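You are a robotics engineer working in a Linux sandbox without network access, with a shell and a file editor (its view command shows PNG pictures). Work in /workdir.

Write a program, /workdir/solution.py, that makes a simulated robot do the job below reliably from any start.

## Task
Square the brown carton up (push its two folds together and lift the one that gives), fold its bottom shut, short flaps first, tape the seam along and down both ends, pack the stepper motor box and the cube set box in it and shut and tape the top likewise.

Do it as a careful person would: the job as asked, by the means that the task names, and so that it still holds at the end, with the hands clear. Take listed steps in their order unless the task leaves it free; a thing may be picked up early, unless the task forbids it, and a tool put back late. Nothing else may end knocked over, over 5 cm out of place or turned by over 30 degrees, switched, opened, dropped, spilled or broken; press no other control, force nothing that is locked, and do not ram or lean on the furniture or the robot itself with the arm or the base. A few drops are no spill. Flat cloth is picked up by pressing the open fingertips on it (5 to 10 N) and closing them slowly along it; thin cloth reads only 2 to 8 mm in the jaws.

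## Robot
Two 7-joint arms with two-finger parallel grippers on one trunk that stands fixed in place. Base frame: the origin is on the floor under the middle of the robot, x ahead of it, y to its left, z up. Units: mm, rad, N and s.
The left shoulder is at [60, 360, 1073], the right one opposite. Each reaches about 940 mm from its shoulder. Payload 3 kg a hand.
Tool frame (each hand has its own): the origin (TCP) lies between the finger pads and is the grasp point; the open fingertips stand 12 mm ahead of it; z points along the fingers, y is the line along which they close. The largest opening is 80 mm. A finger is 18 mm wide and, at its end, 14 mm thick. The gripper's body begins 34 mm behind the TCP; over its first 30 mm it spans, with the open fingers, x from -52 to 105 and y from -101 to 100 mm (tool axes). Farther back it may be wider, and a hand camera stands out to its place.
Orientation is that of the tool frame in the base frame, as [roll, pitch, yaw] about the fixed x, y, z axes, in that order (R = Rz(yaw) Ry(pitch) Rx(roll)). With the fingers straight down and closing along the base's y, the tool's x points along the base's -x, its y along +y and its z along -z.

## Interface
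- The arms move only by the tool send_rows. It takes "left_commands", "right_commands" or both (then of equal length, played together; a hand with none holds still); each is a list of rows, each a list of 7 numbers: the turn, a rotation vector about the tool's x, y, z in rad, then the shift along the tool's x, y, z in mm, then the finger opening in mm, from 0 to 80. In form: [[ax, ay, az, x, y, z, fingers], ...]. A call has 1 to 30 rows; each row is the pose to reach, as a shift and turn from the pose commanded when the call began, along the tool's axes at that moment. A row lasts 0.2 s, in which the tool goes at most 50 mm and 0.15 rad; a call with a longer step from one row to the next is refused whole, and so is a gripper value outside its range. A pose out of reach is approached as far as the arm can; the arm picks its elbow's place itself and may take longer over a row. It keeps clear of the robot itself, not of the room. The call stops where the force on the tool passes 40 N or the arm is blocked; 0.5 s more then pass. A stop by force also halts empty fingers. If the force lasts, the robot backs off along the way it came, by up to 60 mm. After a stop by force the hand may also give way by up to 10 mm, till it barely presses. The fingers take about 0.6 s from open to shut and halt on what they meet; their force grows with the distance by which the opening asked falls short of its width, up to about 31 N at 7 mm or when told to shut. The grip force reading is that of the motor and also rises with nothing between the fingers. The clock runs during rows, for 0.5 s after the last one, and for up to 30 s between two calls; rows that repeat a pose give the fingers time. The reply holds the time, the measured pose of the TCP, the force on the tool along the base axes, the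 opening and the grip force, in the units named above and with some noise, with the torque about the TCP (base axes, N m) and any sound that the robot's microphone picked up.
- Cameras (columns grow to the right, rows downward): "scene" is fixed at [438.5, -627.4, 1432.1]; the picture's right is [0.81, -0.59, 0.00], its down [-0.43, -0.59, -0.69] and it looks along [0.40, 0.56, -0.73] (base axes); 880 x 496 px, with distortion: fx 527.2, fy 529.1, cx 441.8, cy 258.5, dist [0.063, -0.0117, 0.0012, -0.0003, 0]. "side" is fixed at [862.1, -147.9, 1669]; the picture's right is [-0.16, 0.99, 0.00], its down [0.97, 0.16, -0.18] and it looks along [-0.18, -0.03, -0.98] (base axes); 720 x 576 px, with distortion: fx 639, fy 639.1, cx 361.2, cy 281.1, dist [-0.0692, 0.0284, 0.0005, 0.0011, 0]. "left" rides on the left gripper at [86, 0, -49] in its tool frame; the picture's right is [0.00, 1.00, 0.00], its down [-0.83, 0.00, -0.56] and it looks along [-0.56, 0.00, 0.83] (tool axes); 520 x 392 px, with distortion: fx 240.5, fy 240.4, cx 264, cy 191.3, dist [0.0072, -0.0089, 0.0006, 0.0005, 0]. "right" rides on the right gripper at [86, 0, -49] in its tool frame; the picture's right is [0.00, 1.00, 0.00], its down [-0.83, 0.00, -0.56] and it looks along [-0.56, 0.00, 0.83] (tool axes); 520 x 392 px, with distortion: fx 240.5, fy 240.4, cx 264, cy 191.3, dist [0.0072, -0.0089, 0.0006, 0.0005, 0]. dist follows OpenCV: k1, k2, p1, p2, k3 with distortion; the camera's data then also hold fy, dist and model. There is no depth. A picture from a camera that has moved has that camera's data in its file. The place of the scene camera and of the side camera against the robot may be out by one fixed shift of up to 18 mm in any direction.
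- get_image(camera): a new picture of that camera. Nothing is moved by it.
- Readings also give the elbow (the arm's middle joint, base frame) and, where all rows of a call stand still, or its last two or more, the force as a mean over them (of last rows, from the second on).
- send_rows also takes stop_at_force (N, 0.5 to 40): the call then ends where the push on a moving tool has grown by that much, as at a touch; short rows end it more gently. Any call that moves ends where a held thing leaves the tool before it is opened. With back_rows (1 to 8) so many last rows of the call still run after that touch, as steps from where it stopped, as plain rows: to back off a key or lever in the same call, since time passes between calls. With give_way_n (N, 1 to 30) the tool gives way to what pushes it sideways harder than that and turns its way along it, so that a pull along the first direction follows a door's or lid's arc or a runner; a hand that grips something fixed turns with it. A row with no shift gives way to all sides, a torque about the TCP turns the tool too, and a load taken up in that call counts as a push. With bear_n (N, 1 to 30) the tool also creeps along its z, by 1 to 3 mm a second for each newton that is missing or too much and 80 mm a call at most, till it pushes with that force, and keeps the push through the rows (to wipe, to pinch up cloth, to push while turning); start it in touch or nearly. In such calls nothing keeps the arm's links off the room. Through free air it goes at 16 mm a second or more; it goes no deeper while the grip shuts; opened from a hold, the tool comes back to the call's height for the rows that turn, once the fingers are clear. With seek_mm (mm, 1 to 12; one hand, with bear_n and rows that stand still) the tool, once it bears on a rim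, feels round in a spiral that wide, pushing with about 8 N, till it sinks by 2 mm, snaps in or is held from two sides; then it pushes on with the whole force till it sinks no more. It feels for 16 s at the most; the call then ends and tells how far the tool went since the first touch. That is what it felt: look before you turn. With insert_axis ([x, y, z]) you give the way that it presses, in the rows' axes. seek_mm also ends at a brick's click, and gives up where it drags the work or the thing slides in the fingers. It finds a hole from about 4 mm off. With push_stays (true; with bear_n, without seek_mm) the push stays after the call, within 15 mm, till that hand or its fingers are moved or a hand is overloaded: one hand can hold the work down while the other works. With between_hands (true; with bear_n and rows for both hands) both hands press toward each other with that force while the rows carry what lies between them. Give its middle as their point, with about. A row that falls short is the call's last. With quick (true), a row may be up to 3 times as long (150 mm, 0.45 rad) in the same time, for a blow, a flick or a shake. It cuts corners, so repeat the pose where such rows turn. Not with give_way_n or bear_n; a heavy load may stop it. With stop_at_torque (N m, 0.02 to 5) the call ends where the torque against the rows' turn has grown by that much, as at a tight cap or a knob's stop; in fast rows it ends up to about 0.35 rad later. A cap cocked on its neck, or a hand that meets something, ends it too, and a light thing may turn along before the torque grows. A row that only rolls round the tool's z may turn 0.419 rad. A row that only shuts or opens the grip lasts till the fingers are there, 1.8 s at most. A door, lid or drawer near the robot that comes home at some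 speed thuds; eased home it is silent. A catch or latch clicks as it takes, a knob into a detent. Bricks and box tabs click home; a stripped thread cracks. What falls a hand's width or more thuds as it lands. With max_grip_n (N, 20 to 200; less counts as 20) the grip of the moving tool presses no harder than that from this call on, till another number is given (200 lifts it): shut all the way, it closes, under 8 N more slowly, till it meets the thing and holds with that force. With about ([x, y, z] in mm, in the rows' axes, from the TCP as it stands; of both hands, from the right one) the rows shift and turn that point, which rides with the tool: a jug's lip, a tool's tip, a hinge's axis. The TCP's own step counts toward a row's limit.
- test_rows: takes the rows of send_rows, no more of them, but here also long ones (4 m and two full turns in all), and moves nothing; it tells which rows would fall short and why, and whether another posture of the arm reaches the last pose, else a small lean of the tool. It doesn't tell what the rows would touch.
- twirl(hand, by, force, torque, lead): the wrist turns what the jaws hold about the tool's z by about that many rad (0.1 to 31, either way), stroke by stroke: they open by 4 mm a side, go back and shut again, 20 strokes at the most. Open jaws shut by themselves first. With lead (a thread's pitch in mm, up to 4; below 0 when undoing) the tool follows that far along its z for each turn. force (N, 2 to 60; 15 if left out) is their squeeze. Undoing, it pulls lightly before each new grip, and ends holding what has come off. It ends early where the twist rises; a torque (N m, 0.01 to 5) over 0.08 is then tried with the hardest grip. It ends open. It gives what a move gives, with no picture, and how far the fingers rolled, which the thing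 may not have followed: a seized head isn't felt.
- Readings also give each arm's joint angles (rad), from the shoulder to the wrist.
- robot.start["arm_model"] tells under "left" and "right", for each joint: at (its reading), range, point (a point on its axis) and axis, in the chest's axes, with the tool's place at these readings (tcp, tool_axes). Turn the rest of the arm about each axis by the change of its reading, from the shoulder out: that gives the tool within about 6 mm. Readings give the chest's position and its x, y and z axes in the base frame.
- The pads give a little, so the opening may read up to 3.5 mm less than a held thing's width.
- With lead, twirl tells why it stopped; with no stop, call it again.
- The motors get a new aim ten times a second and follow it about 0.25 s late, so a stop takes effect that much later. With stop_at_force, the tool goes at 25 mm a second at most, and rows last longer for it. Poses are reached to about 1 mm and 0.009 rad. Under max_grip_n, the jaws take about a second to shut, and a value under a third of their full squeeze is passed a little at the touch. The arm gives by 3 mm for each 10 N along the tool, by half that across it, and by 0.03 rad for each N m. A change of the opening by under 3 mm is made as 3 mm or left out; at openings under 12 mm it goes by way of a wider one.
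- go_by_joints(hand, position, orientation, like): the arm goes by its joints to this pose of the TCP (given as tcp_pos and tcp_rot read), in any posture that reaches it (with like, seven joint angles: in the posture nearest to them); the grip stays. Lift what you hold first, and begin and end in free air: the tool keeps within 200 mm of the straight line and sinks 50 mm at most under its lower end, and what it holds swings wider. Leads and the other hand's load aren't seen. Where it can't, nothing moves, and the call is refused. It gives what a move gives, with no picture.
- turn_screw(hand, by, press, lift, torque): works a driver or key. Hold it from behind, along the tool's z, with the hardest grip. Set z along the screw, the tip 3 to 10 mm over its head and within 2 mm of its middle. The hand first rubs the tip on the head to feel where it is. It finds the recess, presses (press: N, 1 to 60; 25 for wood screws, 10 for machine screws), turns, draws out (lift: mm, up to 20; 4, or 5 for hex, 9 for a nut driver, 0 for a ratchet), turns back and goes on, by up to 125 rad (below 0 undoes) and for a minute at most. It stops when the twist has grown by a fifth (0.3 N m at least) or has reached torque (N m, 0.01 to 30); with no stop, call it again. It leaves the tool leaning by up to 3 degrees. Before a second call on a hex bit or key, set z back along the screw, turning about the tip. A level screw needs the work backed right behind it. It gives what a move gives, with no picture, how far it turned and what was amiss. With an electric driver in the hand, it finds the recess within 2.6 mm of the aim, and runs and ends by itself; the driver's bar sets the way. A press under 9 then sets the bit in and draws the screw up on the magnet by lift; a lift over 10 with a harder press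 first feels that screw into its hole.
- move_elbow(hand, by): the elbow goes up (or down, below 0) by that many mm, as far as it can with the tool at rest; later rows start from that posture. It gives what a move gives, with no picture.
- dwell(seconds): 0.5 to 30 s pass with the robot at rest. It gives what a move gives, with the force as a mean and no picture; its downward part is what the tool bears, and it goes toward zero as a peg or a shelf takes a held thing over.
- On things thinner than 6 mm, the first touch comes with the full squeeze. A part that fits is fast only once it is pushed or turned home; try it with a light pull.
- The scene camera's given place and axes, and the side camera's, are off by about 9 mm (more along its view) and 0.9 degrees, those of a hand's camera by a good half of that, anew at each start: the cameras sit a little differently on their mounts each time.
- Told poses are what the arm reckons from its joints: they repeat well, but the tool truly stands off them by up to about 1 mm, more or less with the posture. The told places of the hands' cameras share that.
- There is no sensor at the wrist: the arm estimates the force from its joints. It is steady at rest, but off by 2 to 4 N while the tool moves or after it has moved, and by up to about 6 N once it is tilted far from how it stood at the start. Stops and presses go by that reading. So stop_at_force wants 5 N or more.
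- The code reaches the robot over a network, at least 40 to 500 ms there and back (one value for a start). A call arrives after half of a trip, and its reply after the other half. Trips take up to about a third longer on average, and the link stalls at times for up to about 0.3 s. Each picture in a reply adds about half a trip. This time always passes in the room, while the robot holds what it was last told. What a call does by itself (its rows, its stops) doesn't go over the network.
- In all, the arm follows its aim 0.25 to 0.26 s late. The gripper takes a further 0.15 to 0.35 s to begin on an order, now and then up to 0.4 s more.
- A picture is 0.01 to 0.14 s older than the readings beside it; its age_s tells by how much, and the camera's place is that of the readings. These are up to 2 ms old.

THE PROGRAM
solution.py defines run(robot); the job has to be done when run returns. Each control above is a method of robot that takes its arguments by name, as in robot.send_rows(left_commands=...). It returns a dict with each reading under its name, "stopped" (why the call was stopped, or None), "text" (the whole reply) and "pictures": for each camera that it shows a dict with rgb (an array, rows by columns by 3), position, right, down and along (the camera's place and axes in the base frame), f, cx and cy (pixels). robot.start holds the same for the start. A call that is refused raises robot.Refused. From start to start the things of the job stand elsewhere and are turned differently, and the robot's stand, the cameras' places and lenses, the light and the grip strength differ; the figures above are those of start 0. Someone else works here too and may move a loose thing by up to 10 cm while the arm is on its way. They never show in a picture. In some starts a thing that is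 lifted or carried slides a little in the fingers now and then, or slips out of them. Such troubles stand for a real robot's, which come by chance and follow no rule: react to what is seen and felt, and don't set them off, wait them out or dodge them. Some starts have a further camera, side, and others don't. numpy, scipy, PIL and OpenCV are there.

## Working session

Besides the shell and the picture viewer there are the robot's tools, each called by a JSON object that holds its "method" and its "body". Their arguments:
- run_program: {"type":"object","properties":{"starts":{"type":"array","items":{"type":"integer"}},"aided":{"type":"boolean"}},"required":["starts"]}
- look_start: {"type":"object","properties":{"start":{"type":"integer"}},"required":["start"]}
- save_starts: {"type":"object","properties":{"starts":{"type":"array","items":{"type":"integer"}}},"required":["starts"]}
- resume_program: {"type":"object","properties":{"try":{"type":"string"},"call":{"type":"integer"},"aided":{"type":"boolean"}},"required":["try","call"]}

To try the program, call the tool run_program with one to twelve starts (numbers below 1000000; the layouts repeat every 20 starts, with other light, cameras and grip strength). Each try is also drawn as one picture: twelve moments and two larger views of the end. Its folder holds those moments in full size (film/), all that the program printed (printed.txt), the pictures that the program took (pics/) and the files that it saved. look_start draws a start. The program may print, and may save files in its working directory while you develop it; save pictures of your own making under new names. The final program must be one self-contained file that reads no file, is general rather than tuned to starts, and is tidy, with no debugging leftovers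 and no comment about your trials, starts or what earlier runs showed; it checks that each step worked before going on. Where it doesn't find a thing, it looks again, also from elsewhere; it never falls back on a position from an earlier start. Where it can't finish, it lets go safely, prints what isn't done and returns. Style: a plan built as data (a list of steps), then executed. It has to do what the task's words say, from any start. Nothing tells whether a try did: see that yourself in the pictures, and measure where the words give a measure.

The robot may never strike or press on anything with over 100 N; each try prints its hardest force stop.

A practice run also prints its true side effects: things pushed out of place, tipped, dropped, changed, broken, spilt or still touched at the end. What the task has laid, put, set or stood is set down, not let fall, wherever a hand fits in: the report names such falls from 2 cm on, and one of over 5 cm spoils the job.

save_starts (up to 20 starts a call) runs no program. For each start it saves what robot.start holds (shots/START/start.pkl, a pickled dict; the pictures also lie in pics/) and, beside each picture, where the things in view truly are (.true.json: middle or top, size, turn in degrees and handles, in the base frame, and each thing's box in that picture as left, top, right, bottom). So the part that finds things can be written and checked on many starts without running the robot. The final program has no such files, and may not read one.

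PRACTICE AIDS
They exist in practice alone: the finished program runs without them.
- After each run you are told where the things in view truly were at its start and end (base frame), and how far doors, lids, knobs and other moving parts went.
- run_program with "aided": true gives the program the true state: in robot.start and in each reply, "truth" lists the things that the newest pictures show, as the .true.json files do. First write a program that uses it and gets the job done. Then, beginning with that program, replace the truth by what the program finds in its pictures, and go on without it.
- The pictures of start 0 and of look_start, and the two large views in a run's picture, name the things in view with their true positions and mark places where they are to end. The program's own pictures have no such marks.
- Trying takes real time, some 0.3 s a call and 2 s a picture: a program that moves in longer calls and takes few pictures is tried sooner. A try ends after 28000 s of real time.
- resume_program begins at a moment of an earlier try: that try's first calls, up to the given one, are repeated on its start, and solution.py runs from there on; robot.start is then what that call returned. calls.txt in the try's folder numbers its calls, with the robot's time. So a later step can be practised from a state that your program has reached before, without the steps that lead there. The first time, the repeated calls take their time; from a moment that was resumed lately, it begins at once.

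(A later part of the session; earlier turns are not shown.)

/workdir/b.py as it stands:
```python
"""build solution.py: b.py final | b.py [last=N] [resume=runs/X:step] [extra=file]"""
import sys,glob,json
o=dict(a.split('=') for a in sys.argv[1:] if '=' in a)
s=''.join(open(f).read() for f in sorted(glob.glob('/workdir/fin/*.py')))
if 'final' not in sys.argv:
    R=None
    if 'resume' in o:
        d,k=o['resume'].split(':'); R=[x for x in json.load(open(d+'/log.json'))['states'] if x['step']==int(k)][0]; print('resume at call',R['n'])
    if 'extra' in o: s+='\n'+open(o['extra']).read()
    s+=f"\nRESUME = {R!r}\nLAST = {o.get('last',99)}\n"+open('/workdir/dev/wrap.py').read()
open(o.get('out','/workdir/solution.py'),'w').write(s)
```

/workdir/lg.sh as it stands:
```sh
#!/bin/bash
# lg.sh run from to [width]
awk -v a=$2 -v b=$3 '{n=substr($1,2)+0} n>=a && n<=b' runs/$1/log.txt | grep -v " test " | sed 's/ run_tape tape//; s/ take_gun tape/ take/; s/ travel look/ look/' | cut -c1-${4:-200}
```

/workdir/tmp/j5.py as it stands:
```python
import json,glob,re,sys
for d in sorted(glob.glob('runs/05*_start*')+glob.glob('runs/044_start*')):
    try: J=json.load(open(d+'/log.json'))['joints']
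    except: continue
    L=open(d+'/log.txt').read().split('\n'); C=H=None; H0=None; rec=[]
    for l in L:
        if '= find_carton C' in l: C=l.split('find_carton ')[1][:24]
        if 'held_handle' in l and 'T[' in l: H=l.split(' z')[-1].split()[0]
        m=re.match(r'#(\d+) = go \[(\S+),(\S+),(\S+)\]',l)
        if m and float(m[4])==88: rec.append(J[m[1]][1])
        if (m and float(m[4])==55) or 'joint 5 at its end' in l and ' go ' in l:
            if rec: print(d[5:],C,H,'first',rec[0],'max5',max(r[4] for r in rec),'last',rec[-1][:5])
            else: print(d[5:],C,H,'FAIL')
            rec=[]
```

```bash
cd /workdir; python tmp/j5.py | grep "^051"; for s in 49 45 40 18; do echo == $s; grep -h "INJECT\|held_handle T\[-[0-9][0-9]\|thud\|PRINT" runs/051_start$s/log.txt | sed 's/ l\[.*heard/ heard/; s/ r\[.*heard/ heard/' | cut -c1-120; done; ./lg.sh 051_start49 286 322 260 | sed 's/l\[[^r]*r\[/r[/; s/C\[[^G]*G\[/G[/' | cut -c1-180
```

```text
051_start18 C[683.7,-69.3] y-12.0 w8 -13.8 first [-0.232, 0.021, 0.908, 2.829, 2.677, 1.285, -1.415] max5 2.677 last [-0.251, 0.415, 0.768, 2.723, 2.492]
051_start18 C[688,-70.8] y-11.2 w93. -17.4 first [0.414, 0.291, 0.209, 2.782, 2.663, 1.468, -1.55] max5 2.663 last [-0.066, 0.649, 0.524, 2.639, 2.457]
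051_start40 C[683,-66.5] y-10.6 w88. -10.5 first [-0.232, 0.031, 0.846, 2.82, 2.517, 1.304, -1.377] max5 2.517 last [-0.25, 0.412, 0.717, 2.695, 2.332]
051_start40 C[685.7,-68.2] y-10.5 w9 -11.0 first [0.279, 0.314, 0.265, 2.744, 2.45, 1.442, -1.538] max5 2.45 last [-0.117, 0.66, 0.525, 2.592, 2.267]
051_start45 C[675.1,-69.5] y-10.0 w8 -17.2 first [-0.134, -0.042, 0.831, 2.882, 2.723, 1.304, -1.389] max5 2.723 last [-0.188, 0.356, 0.719, 2.782, 2.538]
051_start45 C[689.5,-72.2] y-11.3 w9 -16.2 first [0.428, 0.278, 0.209, 2.794, 2.698, 1.464, -1.559] max5 2.698 last [-0.007, 0.63, 0.478, 2.635, 2.459]
051_start49 C[679.6,-66.4] y-10.5 w8 -18.0 first [-0.206, -0.014, 0.916, 2.861, 2.763, 1.292, -1.426] max5 2.763 last [-0.239, 0.4, 0.777, 2.754, 2.573]
051_start49 C[688.2,-69.9] y-10.9 w9 -18.8 first [0.424, 0.286, 0.206, 2.791, 2.688, 1.471, -1.552] max5 2.688 last [-0.063, 0.651, 0.525, 2.639, 2.48]
== 49
#206 INJECT slide
#207 502s  _press run_tape tape heard: thud 
#209 = held_handle T[-92,0,16.6] y0.0 z-10.2 0.0s
#209 PRINT Trouble (tape the bottom): the tape gun has slid in the jaws.
#212 = held_handle T[-92,0,16.6] y0.0 z-10.2 0.0s
#214 = held_handle T[-92,0,16.6] y0.0 z-10.2 0.0s
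#217 = held_handle T[-92,0,16.6] y0.0 z-10.2 0.0s
#250 PRINT Trouble (tape the bottom): the tape gun has slid in the jaws.
#308 INJECT slide
#309 730s  _press run_tape tape heard: thud 
#311 = held_handle T[-92,0,16.6] y0.0 z-10.2 0.0s
#311 PRINT Trouble (tape the bottom): the tape gun has slid in the jaws.
#314 = held_handle T[-92,0,16.6] y0.0 z-10.2 0.0s
#316 = held_handle T[-92,0,16.6] y0.0 z-10.2 0.0s
#319 = held_handle T[-92,0,16.6] y0.0 z-10.2 0.0s
#610 PRINT Trouble (tape the top): injected stop at the near wall.
#710 PRINT The carton is packed, shut and taped.
== 45
#204 INJECT slide
#205 425s  _press run_tape tape heard: thud 
#207 = held_handle T[-92,0,16.6] y0.0 z-10.2 0.0s
#207 PRINT Trouble (tape the bottom): the tape gun has slid in the jaws.
#210 = held_handle T[-92,0,16.6] y0.0 z-10.2 0.0s
#212 = held_handle T[-92,0,16.6] y0.0 z-10.2 0.0s
#215 = held_handle T[-92,0,16.6] y0.0 z-10.2 0.0s
#249 INJECT slide
#250 511s  _press run_tape tape heard: thud 
#252 = held_handle T[-92,0,16.6] y0.0 z-10.2 0.0s
#252 PRINT Trouble (tape the bottom): the tape gun has slid in the jaws.
#255 = held_handle T[-92,0,16.6] y0.0 z-10.2 0.0s
#257 = held_handle T[-92,0,16.6] y0.0 z-10.2 0.0s
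#260 = held_handle T[-92,0,16.6] y0.0 z-10.2 0.0s
#566 PRINT Trouble (tape the top): injected stop at the near wall.
#664 PRINT The carton is packed, shut and taped.
== 40
#42 PRINT Trouble (move the boxes out of the way): stopped in row 11 (left hand): the held thing left the tool.
#240 INJECT slide
#241 472s  _press run_tape tape heard: thud 
#243 = held_handle T[-92,0,16.6] y0.0 z-10.2 0.0s
#243 PRINT Trouble (tape the bottom): the tape gun has slid in the jaws.
#246 = held_handle T[-92,0,16.6] y0.0 z-10.2 0.0s
#248 = held_handle T[-92,0,16.6] y0.0 z-10.2 0.0s
#251 = held_handle T[-92,0,16.6] y0.0 z-10.2 0.0s
#285 INJECT slide
#286 553s  _press run_tape tape heard: thud 
#288 = held_handle T[-92,0,16.6] y0.0 z-10.2 0.0s
#288 PRINT Trouble (tape the bottom): the tape gun has slid in the jaws.
#291 = held_handle T[-92,0,16.6] y0.0 z-10.2 0.0s
#293 = held_handle T[-92,0,16.6] y0.0 z-10.2 0.0s
#296 = held_handle T[-92,0,16.6] y0.0 z-10.2 0.0s
#601 PRINT Trouble (tape the top): injected stop at the near wall.
#698 PRINT The carton is packed, shut and taped.
== 18
#53 PRINT Trouble (move the boxes out of the way): the stepper motor box is not where it was.
#208 INJECT slide
#209 417s  _press run_tape tape heard: thud 
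#211 = held_handle T[-92,0,16.6] y0.0 z-10.2 0.0s
#211 PRINT Trouble (tape the bottom): the tape gun has slid in the jaws.
#214 = held_handle T[-92,0,16.6] y0.0 z-10.2 0.0s
#216 = held_handle T[-92,0,16.6] y0.0 z-10.2 0.0s
#219 = held_handle T[-92,0,16.6] y0.0 z-10.2 0.0s
#253 INJECT slide
#254 501s  _press run_tape tape heard: thud 
#256 = held_handle T[-92,0,16.6] y0.0 z-10.2 0.0s
#256 PRINT Trouble (tape the bottom): the tape gun has slid in the jaws.
#259 = held_handle T[-92,0,16.6] y0.0 z-10.2 0.0s
#261 = held_handle T[-92,0,16.6] y0.0 z-10.2 0.0s
#264 = held_handle T[-92,0,16.6] y0.0 z-10.2 0.0s
#437 PRINT Trouble (pack the stepper motor box): stopped in row 4 (left hand): the held thing left the tool.
#594 PRINT Trouble (tape the top): injected stop at the near wall.
#695 PRINT The carton is packed, shut and taped.
#286 679s  release_gun shift_gun bring_gun ready_gu r[733,-529,878] e[0.1,0.5,0.8] F[1,-1,-1] o60.0 
#288 681s  look see_gun bring_gun ready_gun r[733,-528,979] e[-0.2,0.7,-0.7] F[0,0,-0] o60.0 
#289 684s  look see_gun bring_gun ready_gun r[696,-489,967] e[-0.5,-0,0.1] F[1,1,-0] o80.0 
#290 pic right look see_gun bring_gun ready_gun  G[807,-496,769] y12.0
#290 = find_gun T[807.8,-495.9,769.3] y12.7 z0.0 0.4s
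#291 686s  travel rest let_go withdraw withdraw r[696,-489,978] e[-0.5,-0.2,-0.7] F[0,-0,-2] o80.0 
#292 689s  travel rest let_go withdraw withdraw r[500,-360,1080] e[-0.3,0,-0.1] F[-0,0,-1] o80.0 
#293 690s go_b ease withdraw withdraw r[500,-360,1080] e[0.1,-0.1,-0.4] F[-0,0,-1] o80.0 
#294 692s go_b ease withdraw withdraw r[500,-360,1080] e[0.1,-0.5,-0.5] F[-0,-0,-1] o80.0 
#294 STEP 9 tape the bottom
#295 696s  travel come_to_carton tape l[610,-54,991] e[-0,-0.3,-0.6] F[1,1,-3] o46.0 T[-0.29,-0.06,-0.01] 
#296 pic left come_to_carton tape  C[681.5,-68,856] y170.0 t90 w87 b(53,94,53,95) S[795,351,765] y179.0 Q[596,352,755] y0.0
#296 = carton_shift 2.12 0.1s
#297 699s  tape l[610,-55,930] e[-0,-0.7,2.8] F[1,-0,5] o45.8 T[-0.3,0.07,0.05] 
#298 701s  tape l[610,-55,919] e[-0.2,-0.7,5.5] F[-1,1,8] o45.3 T[-0.39,-0.07,0] 
#299 705s  travel grip_gun take r[748,-527,878] e[0.1,0,-0.1] F[-0,-0,0] o60.0 
#300 pic right grip_gun take  G[807,-496,769] y12.0
#300 = refit_gun (T[807.3,-496.7,769.3] y12.8 z0.0 0.88) 0.0s
#301 708s  grip_gun take r[758,-525,814] e[-0.1,0.4,0.6] F[0,-1,0] o60.0 
#302 710s  grip_gun take r[766,-524,770] e[-0.6,0,0.3] F[-1,-0,0] o60.0 
#303 713s  jaws grip_gun take r[766,-524,770] e[-0.6,-0.1,0.4] F[0,0,-0] o22.1 T[-0.23,0.09,0.08] 
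#304 pic right take  inhand[-46.6,17.5,8.9] G[808,-496,769] y13.0
#304 = held_handle T[0,0,-0.1] y0.0 z-10.5 0.0s
#305 721s  take r[696,-331,956] e[-0.5,-0.5,-0.3] F[2,-2,-6] o21.9 T[0.49,0.1,0.32] 
#306 724s  take r[709,-265,965] e[-0.3,0.2,-0] F[1,-3,-6] o21.9 T[0.42,0.05,0.26] 
#307 pic right check_hold  inhand[-44.9,17.4,14.9] G[727,-262,918] y79.0 t98
#307 = held_handle T[0,0,-0] y0.0 z-18.6 0.0s
#308 728s  r[846,-98,1040] e[-0.9,-0.2,0.3] F[2,-1,-6] o21.9 T[0.41,-0.13,0.27] 
#308 INJECT slide
#309 730s  _press r[847,-99,1040] e[-0.5,-0.5,0.4] F[3,0,-2] o26.0 T[0.44,0.04,0.62] heard: thud 
#310 733s  _press r[846,-99,1040] e[-0.7,-0.5,0.5] F[3,0,-2] o23.0 T[0.45,0.12,0.51] 
#311 pic right check_hold press _press  inhand[-143.9,6.4,46.5] G[852,-100,889] y168.0 t90
#311 = held_handle T[-92,0,16.6] y0.0 z-10.2 0.0s
#311 PRINT Trouble (tape the bottom): the tape gun has slid in the jaws.
#312 735s  travel rest take_gun_away withdraw withd l[610,-54,980] e[-0.4,0.5,-0.9] F[3,0,-3] o46.0 T[-0.24,0.28,-0.01] 
#313 738s  travel rest take_gun_away withdraw withd l[500,360,1080] e[0.4,0.1,-0.1] F[0,1,-3] o80.0 T[-0.28,-0.08,0] 
#314 pic right check_hold take_gun_away withdraw withdr  inhand[-144,6.5,46] G[852,-100,889] y168.0 t90
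#314 = held_handle T[-92,0,16.6] y0.0 z-10.2 0.0s
#315 744s  take_gun_away withdraw withdraw r[709,-266,1053] e[0.1,0.2,-0.3] F[3,-1,-6] o21.9 T[0.51,0.22,0.46] 
#316 pic right check_hold put_gun_back take_gun_away wi  inhand[-144.4,17.2,45.7] G[730,-249,903] y79.0 t98
#316 = held_handle T[-92,0,16.6] y0.0 z-10.2 0.0s
#317 752s  put_gun_back take_gun_away withdraw with r[582,-518,799] e[0.2,-0.3,0.1] F[2,1,-3] o21.9 T[-0.16,0.13,0.16] 
#318 754s  put_gun_back take_gun_away withdraw with r[674,-544,793] e[-0.6,0.6,-0.5] F[-0,0,-2] o22.1 T[-0.33,0.12,-0.06] 
#319 pic right check_hold put_gun_back take_gun_away wi  inhand[-145.8,17.5,36.8] G[817,-494,781] y13.0 t5
#319 = held_handle T[-92,0,16.6] y0.0 z-10.2 0.0s
#320 758s  release_gun put_gun_back take_gun_away w r[675,-544,771] e[0.3,-0.3,0.5] F[-0,1,-0] o21.9 T[-0.34,-0.27,0.1] 
#321 761s  jaws release_gun put_gun_back take_gun_a r[675,-544,771] e[0.3,-0.3,0.5] F[-1,0,0] o59.8 
#322 762s  release_gun put_gun_back take_gun_away w r[656,-548,879] e[-0.2,0.4,0.3] F[2,-0,-0] o59.8 T[0.08,0.31,0.17] 
```

```bash
cd /workdir && python b.py final && awk 'length>120' solution.py | head; python -m py_compile solution.py && wc -l solution.py && grep -n -i -E "inject|trial|start [0-9]|run 0|debug|truth" solution.py | head -20; cp -r fin fin_v6
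```

```text
1804 solution.py
```

```bash
cd /workdir && sed -n 1,620p solution.py
```

```text
"""Square a flat carton, shut and tape its bottom, pack two boxes in it, shut and tape its top.

Things are found with the two hand cameras, by fitting their shapes to coloured outlines.
The job is the list PLAN at the end of the file. Lengths are in mm, angles in degrees.
"""
import itertools
from collections import Counter
from dataclasses import dataclass, replace

import cv2
import numpy as np
from scipy.optimize import least_squares
from scipy.spatial.transform import Rotation


class Trouble(Exception):
    """A step did not go as meant; it may be tried again."""


def attempt(name, act, *args):
    """Tell whether this went well, and print what went wrong if not."""
    try:
        act(*args)
    except Trouble as trouble:
        print(f'Trouble ({name}): {trouble}.')
        return False
    return True


# ---------------------------------------------------------------- geometry

X, Y, Z = np.eye(3)


def unit(v):
    return np.asarray(v, float) / np.linalg.norm(v)


def sin_cos(angle):
    return np.sin(np.radians(angle)), np.cos(np.radians(angle))


def wrap(angle, period=360):
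    return (angle + period / 2) % period - period / 2


def heading(yaw):
    s, c = sin_cos(yaw)
    return np.array([c, s, 0.0])


def yaw_of(v):
    return np.degrees(np.arctan2(v[1], v[0]))


def turn(axis, angle):
    return Rotation.from_rotvec(unit(axis) * np.radians(angle)).as_matrix()


def pose(position, rotation=np.eye(3)):
    T = np.eye(4)
    T[:3, :3], T[:3, 3] = rotation, position
    return T


def moved(T, by):
    return pose(T[:3, 3] + by, T[:3, :3])


def carry(T, points):
    return np.asarray(points) @ T[:3, :3].T + T[:3, 3]


def facing(z, x):
    """Axes with this z, and with their x as near to the given one as may be."""
    z = unit(z)
    y = unit(np.cross(z, x))
    return np.column_stack([np.cross(y, z), y, z])


def leaning(side, lean=0):
    """Fingers down with the camera on this side, and the wrist leant over to it."""
    s, c = sin_cos(lean)
    return facing(-Z * c - unit(side) * s, unit(side) * c - Z * s)


def fingertip(point, rotation, edge=0):
    """The tool pose that has the fingers' end at this point; edge 1 is their edge by the camera."""
    return pose(point - rotation @ [9 * edge, 0, 12], rotation)


def flat_distance(a, b):
    return np.hypot(a[0] - b[0], a[1] - b[1])


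# ---------------------------------------------------------------- shapes: lists of convex parts

LENGTH, WIDTH, BOARD, FLAP = 200.0, 140.0, 3.2, 70.5
LONG_HINGE, SHORT_HINGE = 45.7, 41.8        # from the middle of the walls to the flaps' creases
FLAT = 2.3                                  # the angle between the walls of the flat carton
STEPPER, CUBE = 'stepper motor box', 'cube set box'
BOX_SIZE = {STEPPER: (70.0, 50.0, 50.0), CUBE: (80.0, 55.0, 30.0)}
BOX_COLOUR = {STEPPER: 'blue', CUBE: 'green'}
ROLLER = np.array([141.5, -50.5, 0.0])      # in the gun's frame, whose x runs from handle to nose
ROLL = np.array([35.0, 7.5, 0.0])           # the middle of the roll of tape
HANDLE_WIDTH, HANDLE_HALF_HEIGHT = 20.5, 12.5
GUN_HEIGHT = 29.0                           # of that frame over the bench
CORNERS = np.array(list(itertools.product((-1.0, 1.0), repeat=3)))


def block(xs, ys, zs):
    return np.array(list(itertools.product(xs, ys, zs)), float)


def disc(x, y, z, radius):
    return np.array([[x, y, z] + radius * heading(yaw) for yaw in range(0, 360, 15)])


def placed(T, parts):
    return [carry(T, part) for part in parts]


def lowest(parts):
    return np.vstack(parts)[:, 2].min()


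def highest(parts):
    return np.vstack(parts)[:, 2].max()


@dataclass(frozen=True)
class Carton:
    """The carton at rest on the bench.

    Its frame lies at its middle, with x along the long walls and z toward the end that is worked on.
    Flaps are listed by their side (-y, +x, +y, -x); 0 is straight out and 90 is shut."""
    bench: float
    x: float
    y: float
    yaw: float
    wall: float = FLAT
    flaps: tuple = (0, 0, 0, 0)
    other_flaps: float = 0
    roll: float = 90
    pitch: float = 0

    def shape(self):
        s, c = sin_cos(self.wall)
        long, short = X * LENGTH / 2, np.array([c, s, 0]) * WIDTH / 2
        parts = []
        for i, (middle, along) in enumerate(((-short, long), (long, short), (short, -long), (-long, -short))):
            way = unit(along)
            out = np.array([way[1], -way[0], 0])
            middle, hinge = middle + out * BOARD / 2, (LONG_HINGE, SHORT_HINGE)[i % 2]
            parts.append(middle + CORNERS @ [along, out * BOARD / 2, Z * hinge])
            for end, angle in ((Z, self.flaps[i]), (-Z, self.other_flaps)):
                s, c = sin_cos(angle)
                reach = (end * c - out * s) * FLAP / 2
                parts.append(middle + end * hinge + reach
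                             + CORNERS @ [along - 3.5 * way, (out * c + end * s) * BOARD / 2, reach])
        return parts

    def axes(self):
        return Rotation.from_euler('xyz', [self.roll, self.pitch, self.yaw], degrees=True).as_matrix()

    def parts(self):
        parts = placed(pose([self.x, self.y, 0], self.axes()), self.shape())
        return [part + rise for rise in [Z * (self.bench - lowest(parts))] for part in parts]

    def frame(self):
        return pose(np.mean(self.parts()[::3], axis=(0, 1)), self.axes())

    def mouth(self):
        """The same frame, at the level of the long flaps' creases."""
        return self.frame() @ pose(Z * LONG_HINGE)


@dataclass(frozen=True)
class Box:
    """A box at rest on a level; its size is given as it stands, the longer side first."""
    level: float
    x: float
    y: float
    yaw: float
    size: tuple

    def frame(self):
        return pose([self.x, self.y, self.level], turn(Z, self.yaw))

    def parts(self):
        return placed(self.frame(), [(CORNERS + Z) * self.size / 2])


def lying_gun(x, y, yaw, bench, upright):
    """The gun's frame as it lies on its plate, or overturned on its roll and the end of its handle."""
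    return pose([x, y, bench + GUN_HEIGHT], turn(Z, yaw) @ (np.eye(3) if upright else turn(X, 180) @ turn(Y, 4)))


GUN_RED = {True: [block((-150.5, -24), (-26.5, -7), (-10.5, 15)), disc(36.2, 10, 25.3, 36.4)],     # when upright
           False: [block((-152, -47), (-28, -7.5), (-12, 10.5)), disc(36, 7, -25.7, 36.4)[2:11]]}
HANDLE_MIDDLE = np.array([-87.5, -17.5, 0.0])
GUN_HANDLE = HANDLE_MIDDLE + np.vstack([CORNERS * (63.5, 10, 13), CORNERS * (63.5, 7, 16)])
GUN_NOSE = np.vstack([disc(x, y, z, radius) for (x, y, _), radius in ((ROLL, 55), (ROLLER, 12)) for z in (-28, 25)])
GUN_BODY = [block((-152, -24), (-28, -6), (-16, 16)),       # handle, roll and nose
            block((-20, 90), (-44, 62), (-29, 26)), block((70, 154), (-63, 10), (-29, 26))]


def lies_flat(gun):
    return abs(gun[2, 2]) > 0.995


def on_edge(gun):
    return abs(gun[2, 2]) < 0.55


def gun_bottom(gun):
    return lowest(placed(gun, [GUN_NOSE, GUN_HANDLE]))


WRIST = CORNERS * 58 + [88, 0, -210]        # in the tool frame


def finger_shape(opening):
    return [block((-9, 9), (s * opening / 2, s * (opening / 2 + thick)), zs)
            for s in (-1, 1) for thick, zs in ((14, (-8, 12)), (19, (-20, -8)), (26, (-36, -20)))]


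def hand_shape(opening):
    return finger_shape(opening) + [block((-24, 24), (-101, 101), (-100, -35)),
                                    block((-52, -20), (-15, 15), (-85, -45)),
                                    block((20, 106), (-17, 17), (-85, -47))]


def clearance(parts, others):
    """A lower bound of the gap between two sets of blocks; below 0 where they overlap."""
    least = np.inf
    for a, b in itertools.product(parts, others):
        edges = [part[[4, 2, 1]] - part[0] for part in (a, b)]
        ways = np.vstack([*edges, np.cross(edges[0][:, None], edges[1][None]).reshape(-1, 3)])
        size = np.linalg.norm(ways, axis=1)
        ways = ways[size > 1e-6] / size[size > 1e-6, None]
        p, q = a @ ways.T, b @ ways.T
        least = min(least, np.maximum(p.min(0) - q.max(0), q.min(0) - p.max(0)).max())
    return least


# ---------------------------------------------------------------- seeing

CAMERA_PLACE = np.array([86.0, 0.0, -49.0])     # in the tool frame
CAMERA_AXES = np.column_stack([[0, 1, 0], [-0.8262, 0, -0.5634], [-0.5634, 0, 0.8262]])
CARD_TINT = np.array([0.17, -0.19])             # log(red / green), log(blue / green), less the bench's


def looking(eye, target):
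    """The tool pose that has its camera at eye and the target in mid picture, fingers down."""
    along = unit(np.subtract(target, eye))
    right = unit(np.cross(along, -Z))
    R = np.column_stack([right, np.cross(along, right), along]) @ CAMERA_AXES.T
    return pose(eye - R @ CAMERA_PLACE, R)


def orbit(target, azimuth, elevation, distance):
    s, c = sin_cos(elevation)
    return looking(target + distance * (heading(azimuth) * c + Z * s), target)


class Camera:
    """What has been learnt of a hand camera: how it sits on its mount, and its colour cast."""

    def __init__(self):
        self.mount = np.eye(4)
        self.bench_tint = None


class View:
    """One picture of a hand camera."""

    def __init__(self, picture, camera, tool, opening):
        self.camera, self.tool, self.layers = camera, tool, {}
        self.lens = np.array([[picture['f'], 0, picture['cx']], [0, picture['fy'], picture['cy']], [0, 0, 1]])
        self.told = pose(picture['position'], Rotation.from_matrix(
            np.column_stack([picture['right'], picture['down'], picture['along']])).as_matrix())
        rgb = cv2.undistort(picture['rgb'], self.lens, np.array(picture['dist'], float))
        light = np.log(cv2.GaussianBlur(rgb.astype(np.float32), (0, 0), 0.7) + 4)
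        self.tint = light[..., [0, 2]] - light[..., [1]]
        self.light = light.mean(2)
        hidden = cv2.dilate(self.mask(placed(tool, finger_shape(opening))), np.ones((27, 27), np.uint8))
        self.usable = np.pad(1 - hidden[5:-5, 5:-5], 5).astype(np.float32)

    def project(self, points):
        T = self.told @ self.camera.mount
        local = (points - T[:3, 3]) @ T[:3, :3] @ self.lens.T
        return local[..., :2] / np.maximum(local[..., 2:], 8.0)

    def mask(self, parts):
        image = np.zeros(self.light.shape, np.uint8)
        for part in parts:
            corners = np.clip(self.project(part), -3000, 3000)
            cv2.fillConvexPoly(image, cv2.convexHull(np.round(corners * 8).astype(np.int32)), 1, shift=3)
        return image

    def layer(self, colour):
        """How far each pixel has this colour, from 0 to 1."""
        if colour not in self.layers:
            red, blue = np.moveaxis(self.tint - self.camera.bench_tint, 2, 0)
            brown = (red * CARD_TINT[0] + blue * CARD_TINT[1]) / (CARD_TINT @ CARD_TINT)
            off = np.abs(red * CARD_TINT[1] - blue * CARD_TINT[0]) / (CARD_TINT @ CARD_TINT)
            if colour == 'blue':
                share = self.solid((blue - red > 0.65) & (blue > 0.1 - 0.9 * red), blue - red, 0.09)
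            elif colour == 'green':
                share = self.solid((red < -0.2) & (blue < 0.1 - 0.9 * red), -red - blue / 2, 0.06)
            else:
                share = {'card': np.where(off < 0.4 + 0.35 * brown, (brown - 0.1) / 0.9, 0),
                         'bench': 2 - np.hypot(red, blue) / 0.04,
                         'red': (red + blue - 0.15) / 0.6 * (red > 0.2),
                         'orange': (-blue - 0.45) / 0.2 * (red > 0.25)}[colour]
            self.layers[colour] = np.clip(share, 0, 1).astype(np.float32)
        return self.layers[colour]

    def solid(self, strong, strength, faint):
        """A box's whole face: its strong colour, the thin rims of it round the white labels, and those."""
        ridges = cv2.morphologyEx(strength.astype(np.float32), cv2.MORPH_TOPHAT, np.ones((7, 7), np.uint8))
        blobs = (strong | (ridges > faint) & (strength > 1.3 * faint) & (self.light > 3.8)).astype(np.uint8)
        count, labels = cv2.connectedComponents(blobs)
        solid = np.zeros(blobs.shape, np.uint8)
        for label in np.flatnonzero(np.bincount(labels[strong], minlength=count) > 15):
            core = np.argwhere(strong & (labels == label))
            points = np.argwhere(labels == label)
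            points = points[np.hypot(*(points - core.mean(0)).T) < 1.2 * np.hypot(*np.ptp(core, axis=0))]
            cv2.fillConvexPoly(solid, cv2.convexHull(points[:, ::-1].astype(np.int32)), 1)
        return cv2.GaussianBlur(solid.astype(np.float32), (0, 0), 0.6)


def sample(image, pixels):
    pixels = pixels.astype(np.float32)
    return cv2.remap(image, pixels[..., 0], pixels[..., 1], cv2.INTER_LINEAR, borderValue=0)


def overlap(parts, views, colour):
    """How well the shape covers the colour and no more: 1 where they agree in all the views."""
    hit = size = spill = rim = 0.0
    for view in views:
        inside = view.mask(parts)
        x, y, w, h = cv2.boundingRect(inside)
        crop = np.s_[max(y - 8, 0):y + h + 8, max(x - 8, 0):x + w + 8]
        inside, usable, share = inside[crop], view.usable[crop], view.layer(colour)[crop]
        around = (cv2.dilate(inside, np.ones((13, 13), np.uint8)) - inside) * usable
        inside = inside * usable
        hit, size = hit + (share * inside).sum(), size + inside.sum()
        spill, rim = spill + (share * around).sum(), rim + around.sum()
    return hit / (size + 30) - 0.5 * spill / (rim + 30)


def search(shape, guess, doubt, views, colour):
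    """Roughly fit the numbers of shape(numbers), one at a time, so that the shape covers the colour."""
    votes = [(2 * view.layer(colour) - 1) * view.usable for view in views]

    def worth(values):
        parts = shape(values)
        return (sum(vote[view.mask(parts) > 0].sum() for view, vote in zip(views, votes))
                - 40 * np.sum(np.abs(values - guess) / doubt))

    numbers = guess
    for scale, loose in ((1, 3), (0.3, 3), (1, None), (0.3, None), (0.1, None)):
        for i in np.flatnonzero(doubt[:loose] > 3):
            steps = np.outer(np.linspace(-2, 2, 9) * doubt[i] * scale, np.eye(len(guess))[i])
            numbers = max(numbers + steps, key=worth)
    return numbers


def outline_matches(parts, view, colour, reach):
    """Points on the shape's outline, each with the nearby edge of the colour along its normal."""
    starts, ends, shares, normals = [], [], [], []
    corners, first = view.project(np.vstack(parts)), 0
    for part in parts:
        ring = first + cv2.convexHull(corners[first:first + len(part)].astype(np.float32), returnPoints=False)[:, 0]
        first += len(part)
        for i, j in zip(ring, np.roll(ring, -1)):
            edge = corners[j] - corners[i]
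            count = int(min(np.hypot(*edge) / 4, 150))
            if count:
                starts, ends = starts + [i] * count, ends + [j] * count
                shares += list((np.arange(count) + 0.5) / count)
                normals += [unit([edge[1], -edge[0]])] * count
    if not starts:
        return None
    blend = np.zeros((len(starts), len(corners)))
    blend[np.arange(len(starts)), starts] = 1 - np.array(shares)
    blend[np.arange(len(starts)), ends] = shares
    pixels, normals = view.project(blend @ np.vstack(parts)), np.array(normals)
    steps = np.arange(-reach - 3, reach + 3.1, 0.5)
    lines = pixels[:, None] + steps[:, None] * normals[:, None]
    inner = sample(view.mask(parts).astype(np.float32), pixels[:, None] + np.array([[2], [4]]) * normals[:, None])
    bell = np.arange(-6, 7) * np.exp(-np.arange(-6, 7) ** 2 / 14)
    drop = cv2.filter2D(sample(view.layer(colour), lines), -1, -bell[None] / bell[7:].sum())
    drop *= cv2.erode(sample(view.usable, lines), np.ones((1, 13), np.uint8)) > 0.99
    best = 6 + np.argmax((drop * (1 - 0.3 * np.abs(steps) / reach))[:, 6:-6], axis=1)
    before, peak, after = (drop[np.arange(len(best)), best + k] for k in (-1, 0, 1))
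    offset = steps[best] + np.clip(0.25 * (after - before) / np.maximum(2 * peak - before - after, 1e-4), -0.5, 0.5)
    shown = (inner.max(1) < 0.3) & (sample(view.usable, pixels[:, None])[:, 0] > 0.99)
    found = shown & (peak > 0.35)
    return blend[found], normals[found], (pixels + offset[:, None] * normals)[found], shown.sum()


def align(shape, guess, doubt, views, colour, reaches=(14, 8, 4, 3)):
    """Fit the numbers of shape(numbers) to the views; doubt is how far each may be out.

    Returns the numbers and the share of the outline that lies on an edge of the colour."""
    numbers = guess = np.array(guess, float)
    for reach in reaches:
        parts = shape(numbers)
        matches = [(view, *m) for view in views for m in [outline_matches(parts, view, colour, reach)] if m]

        def misses(values):
            corners = np.vstack(shape(values))
            return np.concatenate([((view.project(blend @ corners) - edge) * normals).sum(1)
                                   for view, blend, normals, edge, _ in matches] + [np.zeros(0)])

        def cost(values):
            miss = misses(values)
            return np.r_[miss / (1 + (miss / (reach / 5)) ** 2) ** 0.35, (values - guess) / doubt]

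        numbers = least_squares(cost, numbers, x_scale=doubt, max_nfev=15).x
    return numbers, (np.abs(misses(numbers)) < 2).sum() / (sum(m[-1] for m in matches) + 10)


class Map:
    """The bench seen from above, on a grid."""

    STEP = 5.0
    xs, ys = np.arange(330, 1150, STEP), np.arange(-850, 600, STEP)

    @classmethod
    def layers(cls, views, colour, height):
        """For each view the colour at this height, and whether the view shows the place."""
        grid = np.stack(np.broadcast_arrays(cls.xs[:, None], cls.ys[None], height), -1)
        pixels = [view.project(grid) for view in views]
        shown = np.array([sample(view.usable, p) > 0.99 for view, p in zip(views, pixels)])
        return np.array([sample(view.layer(colour), p) for view, p in zip(views, pixels)]) * shown, shown

    @classmethod
    def mean(cls, views, colour, height):
        shares, shown = cls.layers(views, colour, height)
        return (shares.sum(0) / (shown.sum(0) + 0.2)).astype(np.float32)

    @classmethod
    def places(cls, image, parts, yaws, count=4):
        """The likeliest (x, y, yaw) of these parts' footprint in a map, best first."""
        half = int(np.hypot(*np.vstack(parts)[:, :2].T).max() / cls.STEP) + 6
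        found = []
        for yaw in yaws:
            inside = np.zeros((2 * half + 1,) * 2, np.uint8)
            for part in placed(pose([0, 0, 0], turn(Z, yaw)), parts):
                cells = np.round(part[:, 1::-1] / cls.STEP + half).astype(np.int32)
                cv2.fillConvexPoly(inside, cv2.convexHull(cells), 1)
            around = cv2.dilate(inside, np.ones((9, 9), np.uint8)) - inside
            score = cv2.filter2D(image, -1, inside / inside.sum() - 0.6 * around / around.sum(),
                                 borderType=cv2.BORDER_CONSTANT)
            for _ in range(count):
                i, j = np.unravel_index(score.argmax(), score.shape)
                found.append((score[i, j], cls.xs[i], cls.ys[j], yaw))
                cv2.circle(score, (int(j), int(i)), 14, -1, -1)
        chosen = []
        for _, *place in sorted(found, reverse=True):
            if len(chosen) < count and all(np.hypot(place[0] - p[0], place[1] - p[1]) > 60 for p in chosen):
                chosen.append(place)
        return chosen


def bench_tint(views, height):
    """The commonest pale, warm tint in the space before the robot."""
    grid = np.stack(np.meshgrid(np.arange(560, 1000, 6), np.arange(-550, 350, 6), [height]), -1)[:, :, 0]
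    tints = np.vstack([sample(v.tint, v.project(grid))[sample(v.usable, v.project(grid)) > 0.99] for v in views])
    counts, reds, blues = np.histogram2d(*tints.T, bins=(26, 28), range=((-0.09, 0.17), (-0.28, 0.0)))
    i, j = np.unravel_index(cv2.GaussianBlur(counts, (0, 0), 1).argmax(), counts.shape)
    return np.median(tints[np.hypot(*(tints - [reds[i], blues[j]]).T) < 0.04], axis=0)


def bench_edges(views, bench):
    """x of the bench's near edge and y of its left end."""
    top = (Map.mean(views, 'bench', bench) > 0.6).astype(np.uint8)
    top = cv2.morphologyEx(top, cv2.MORPH_OPEN, np.ones((5, 5), np.uint8)).astype(bool)
    columns = top[:, (np.abs(Map.ys) < 300) & top.any(0)]
    near = np.percentile(Map.xs[columns.argmax(0)], 25)
    rows = top[(Map.xs > near) & (Map.xs < near + 280) & top.any(1)]
    return near, np.median(Map.ys[::-1][rows[:, ::-1].argmax(1)])


def find_flat_carton(views, bench):
    """The flat carton or None; its yaw runs from the fold nearer to its slots to the other."""
    def shape(numbers):
        return Carton(bench, *numbers).parts()

    def slot_contrast(x, y, yaw):
        T = pose([x, y, bench + 11], turn(Z, yaw))
        lines = [carry(T, block(np.arange(u - 9, u + 10, 1.5), np.r_[-105:-50:5, 55:110:5], [0])).reshape(13, -1, 3)
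                 for u in (-30, 30)]
        contrast = np.zeros(2)
        for view in views:
            pixels = [view.project(line) for line in lines]
            if all(sample(view.usable, p).min() > 0.99 for p in pixels):
                contrast += [np.mean(np.ptp(sample(view.light, p), axis=0)) for p in pixels]
        return contrast

    places = Map.places(Map.mean(views, 'card', bench + 8), shape((0, 0, 0)), range(-180, 0, 4), 2)
    (x, y, yaw), fit = max((align(shape, p, (30, 30, 10), views, 'card') for p in places), key=lambda f: f[1])
    near, far = slot_contrast(x, y, yaw)
    if fit < 0.3 or overlap(shape((x, y, yaw)), views, 'card') < 0.6 or near == far:
        return None
    place, _ = align(shape, (x, y, wrap(yaw if near > far else yaw + 180)), (10, 10, 3), views, 'card', (5, 3))
    return Carton(bench, *place)


def calibrate(cameras, views, carton):
    """Fit the cameras' mounts and the bench's height to the flat carton, seen from all round."""
    def shape(numbers):
        for camera, mount in zip(cameras, numbers[4:].reshape(-1, 6)):
            camera.mount = pose(mount[:3], Rotation.from_rotvec(np.radians(mount[3:])).as_matrix())
        return Carton(*numbers[:4]).parts()

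    guess = np.r_[carton.bench, carton.x, carton.y, carton.yaw, np.zeros(6 * len(cameras))]
    doubt = np.r_[40, 30, 30, 10, np.tile([4, 4, 4, 0.8, 0.8, 0.8], len(cameras))]
    numbers, fit = align(shape, guess, doubt, views, 'card', (20, 14, 8, 5, 3, 3))
    shape(numbers)
    return Carton(*numbers[:4]) if fit > 0.6 else None


def find_carton(views, expected):
    """The carton, lying or standing as expected but anywhere near and with its folds measured, or None."""
    def carton(numbers):
        return replace(expected, x=numbers[0], y=numbers[1], yaw=numbers[2], wall=numbers[3],
                       flaps=tuple(numbers[4:]))

    def shape(numbers):
        return carton(numbers).parts()

    upright = expected.roll == expected.pitch == 0
    guess = np.r_[expected.x, expected.y, expected.yaw, expected.wall, expected.flaps]
    doubt = np.r_[40, 40, 15, 40 if expected.roll else 0.5 if expected.other_flaps else 6, [45 if upright else 2] * 4]
    rough = search(shape, guess, doubt, views, 'card')
    free, as_expected = (align(shape, start, np.minimum(doubt, 12), views, 'card', (8, 5, 3))
                         for start in (rough, np.r_[rough[:4], guess[4:]]))
    numbers, fit = free if free[1] > as_expected[1] + 0.03 else as_expected
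    return carton(numbers) if fit > 0.55 and overlap(shape(numbers), views, 'card') > 0.65 else None


def carton_shift(carton, views):
    """How far, at its ends, the views show the carton to have been moved."""
    def shape(numbers):
        return replace(carton, x=numbers[0], y=numbers[1], yaw=numbers[2]).parts()

    guess = np.array([carton.x, carton.y, carton.yaw])
    shift = search(shape, guess, np.array([30, 30, 10]), views, 'card') - guess
    return np.hypot(*shift[:2]) + abs(np.radians(shift[2])) * LENGTH / 2


def tape_shown(carton, views):
    """The share of the far end, the seam and the near end that looks unlike the board on both sides of it."""
    mouth, shares = carton.mouth(), []
    down, along = range(-46, -7, 4), range(-94, 95, 4)
    for xs, zs, out in (([103], down, X), (along, [2], Z), ([-103], down, -X)):
        view = max(views, key=lambda v: unit(v.told[:3, 3] - mouth[:3, 3]) @ mouth[:3, :3] @ out)

        def colour(ys):
            pixels = view.project(np.array([carry(mouth, block(xs, [y], zs)) for y in ys]))
            return np.median(np.dstack([sample(view.tint, pixels), 0.4 * sample(view.light, pixels)]), axis=0)

        board = (colour((-48, -44, -40)) + colour((40, 44, 48))) / 2
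        shares.append(np.mean(np.linalg.norm(colour((-16, -12, -8, 8, 12, 16)) - board, axis=1) > 0.05))
    return shares


def refit_box(name, box, views, reaches=(14, 8, 4, 3)):
    """The box fitted from about where it is, and how well it then agrees with the views."""
    def shape(numbers):
        return Box(box.level, *numbers, box.size).parts()

    place, fit = align(shape, (box.x, box.y, box.yaw), (40, 40, 60), views, BOX_COLOUR[name], reaches)
    return Box(box.level, *place, box.size), (fit + overlap(shape(place), views, BOX_COLOUR[name])) / 2


def find_box(name, views, level, where):
    """The box, on whichever face it rests, at a place for which where(x, y) holds; or None."""
    colour, (a, b, c) = BOX_COLOUR[name], BOX_SIZE[name]
    best, score = None, 0.55
    image = Map.mean(views, colour, level + c * 0.6) * where(Map.xs[:, None], Map.ys[None])
    for x, y, _ in Map.places(image, [CORNERS * 28], [0], 3):
        near = [v for v in views if overlap([CORNERS * 15 + [x, y, level + 20]], [v], colour) > 0.05]
        for size, yaw in itertools.product({(a, b, c), (a, c, b), (b, c, a)} if near else (), (0, 45, 90, 135)):
            box, worth = refit_box(name, Box(level, x, y, yaw, size), near, (20, 10, 5, 3))
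            worth += 0.03 * (size == (a, b, c))
            if worth > score and where(box.x, box.y):
                best, score = box, worth
    return best


def refit_gun(gun, views):
    """The gun fitted from about where it is, and how well it then agrees with the views.

    If it lies flat, it stays so; if not, its handle alone is fitted, which shows from all sides."""
    def place(numbers):
        shift = pose(numbers[:3], Rotation.from_rotvec(np.radians(numbers[3:])).as_matrix())
        return pose(middle) @ shift @ moved(gun, -middle)

    def shape(numbers):
        return placed(place(numbers), red)

    middle = carry(gun, HANDLE_MIDDLE)
    red, loose = (GUN_RED[gun[2, 2] > 0], 0.01) if lies_flat(gun) else ([GUN_HANDLE], 15)
    numbers, fit = align(shape, np.zeros(6), (30, 30, loose, loose, loose, 15), views, 'red', (24, 14, 8, 4, 3))
    parts = shape(numbers)
    return place(numbers), (fit + min(overlap(parts, views, 'red'), overlap(parts[:1], views, 'red'))) / 2


def find_gun(views, bench, least_worth):
    """The pose of the tape gun, or None. It lies on either side or, after a fall, may lean or stand on edge."""
    def fits(rest):
        parts = placed(rest, GUN_RED[rest[2, 2] > 0] if lies_flat(rest) else [GUN_HANDLE])
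        image = Map.mean(views, 'red', np.mean([part[:, 2].mean() for part in parts]) + 5)
        return [refit_gun(pose([x, y, 0], turn(Z, yaw)) @ rest, views)
```

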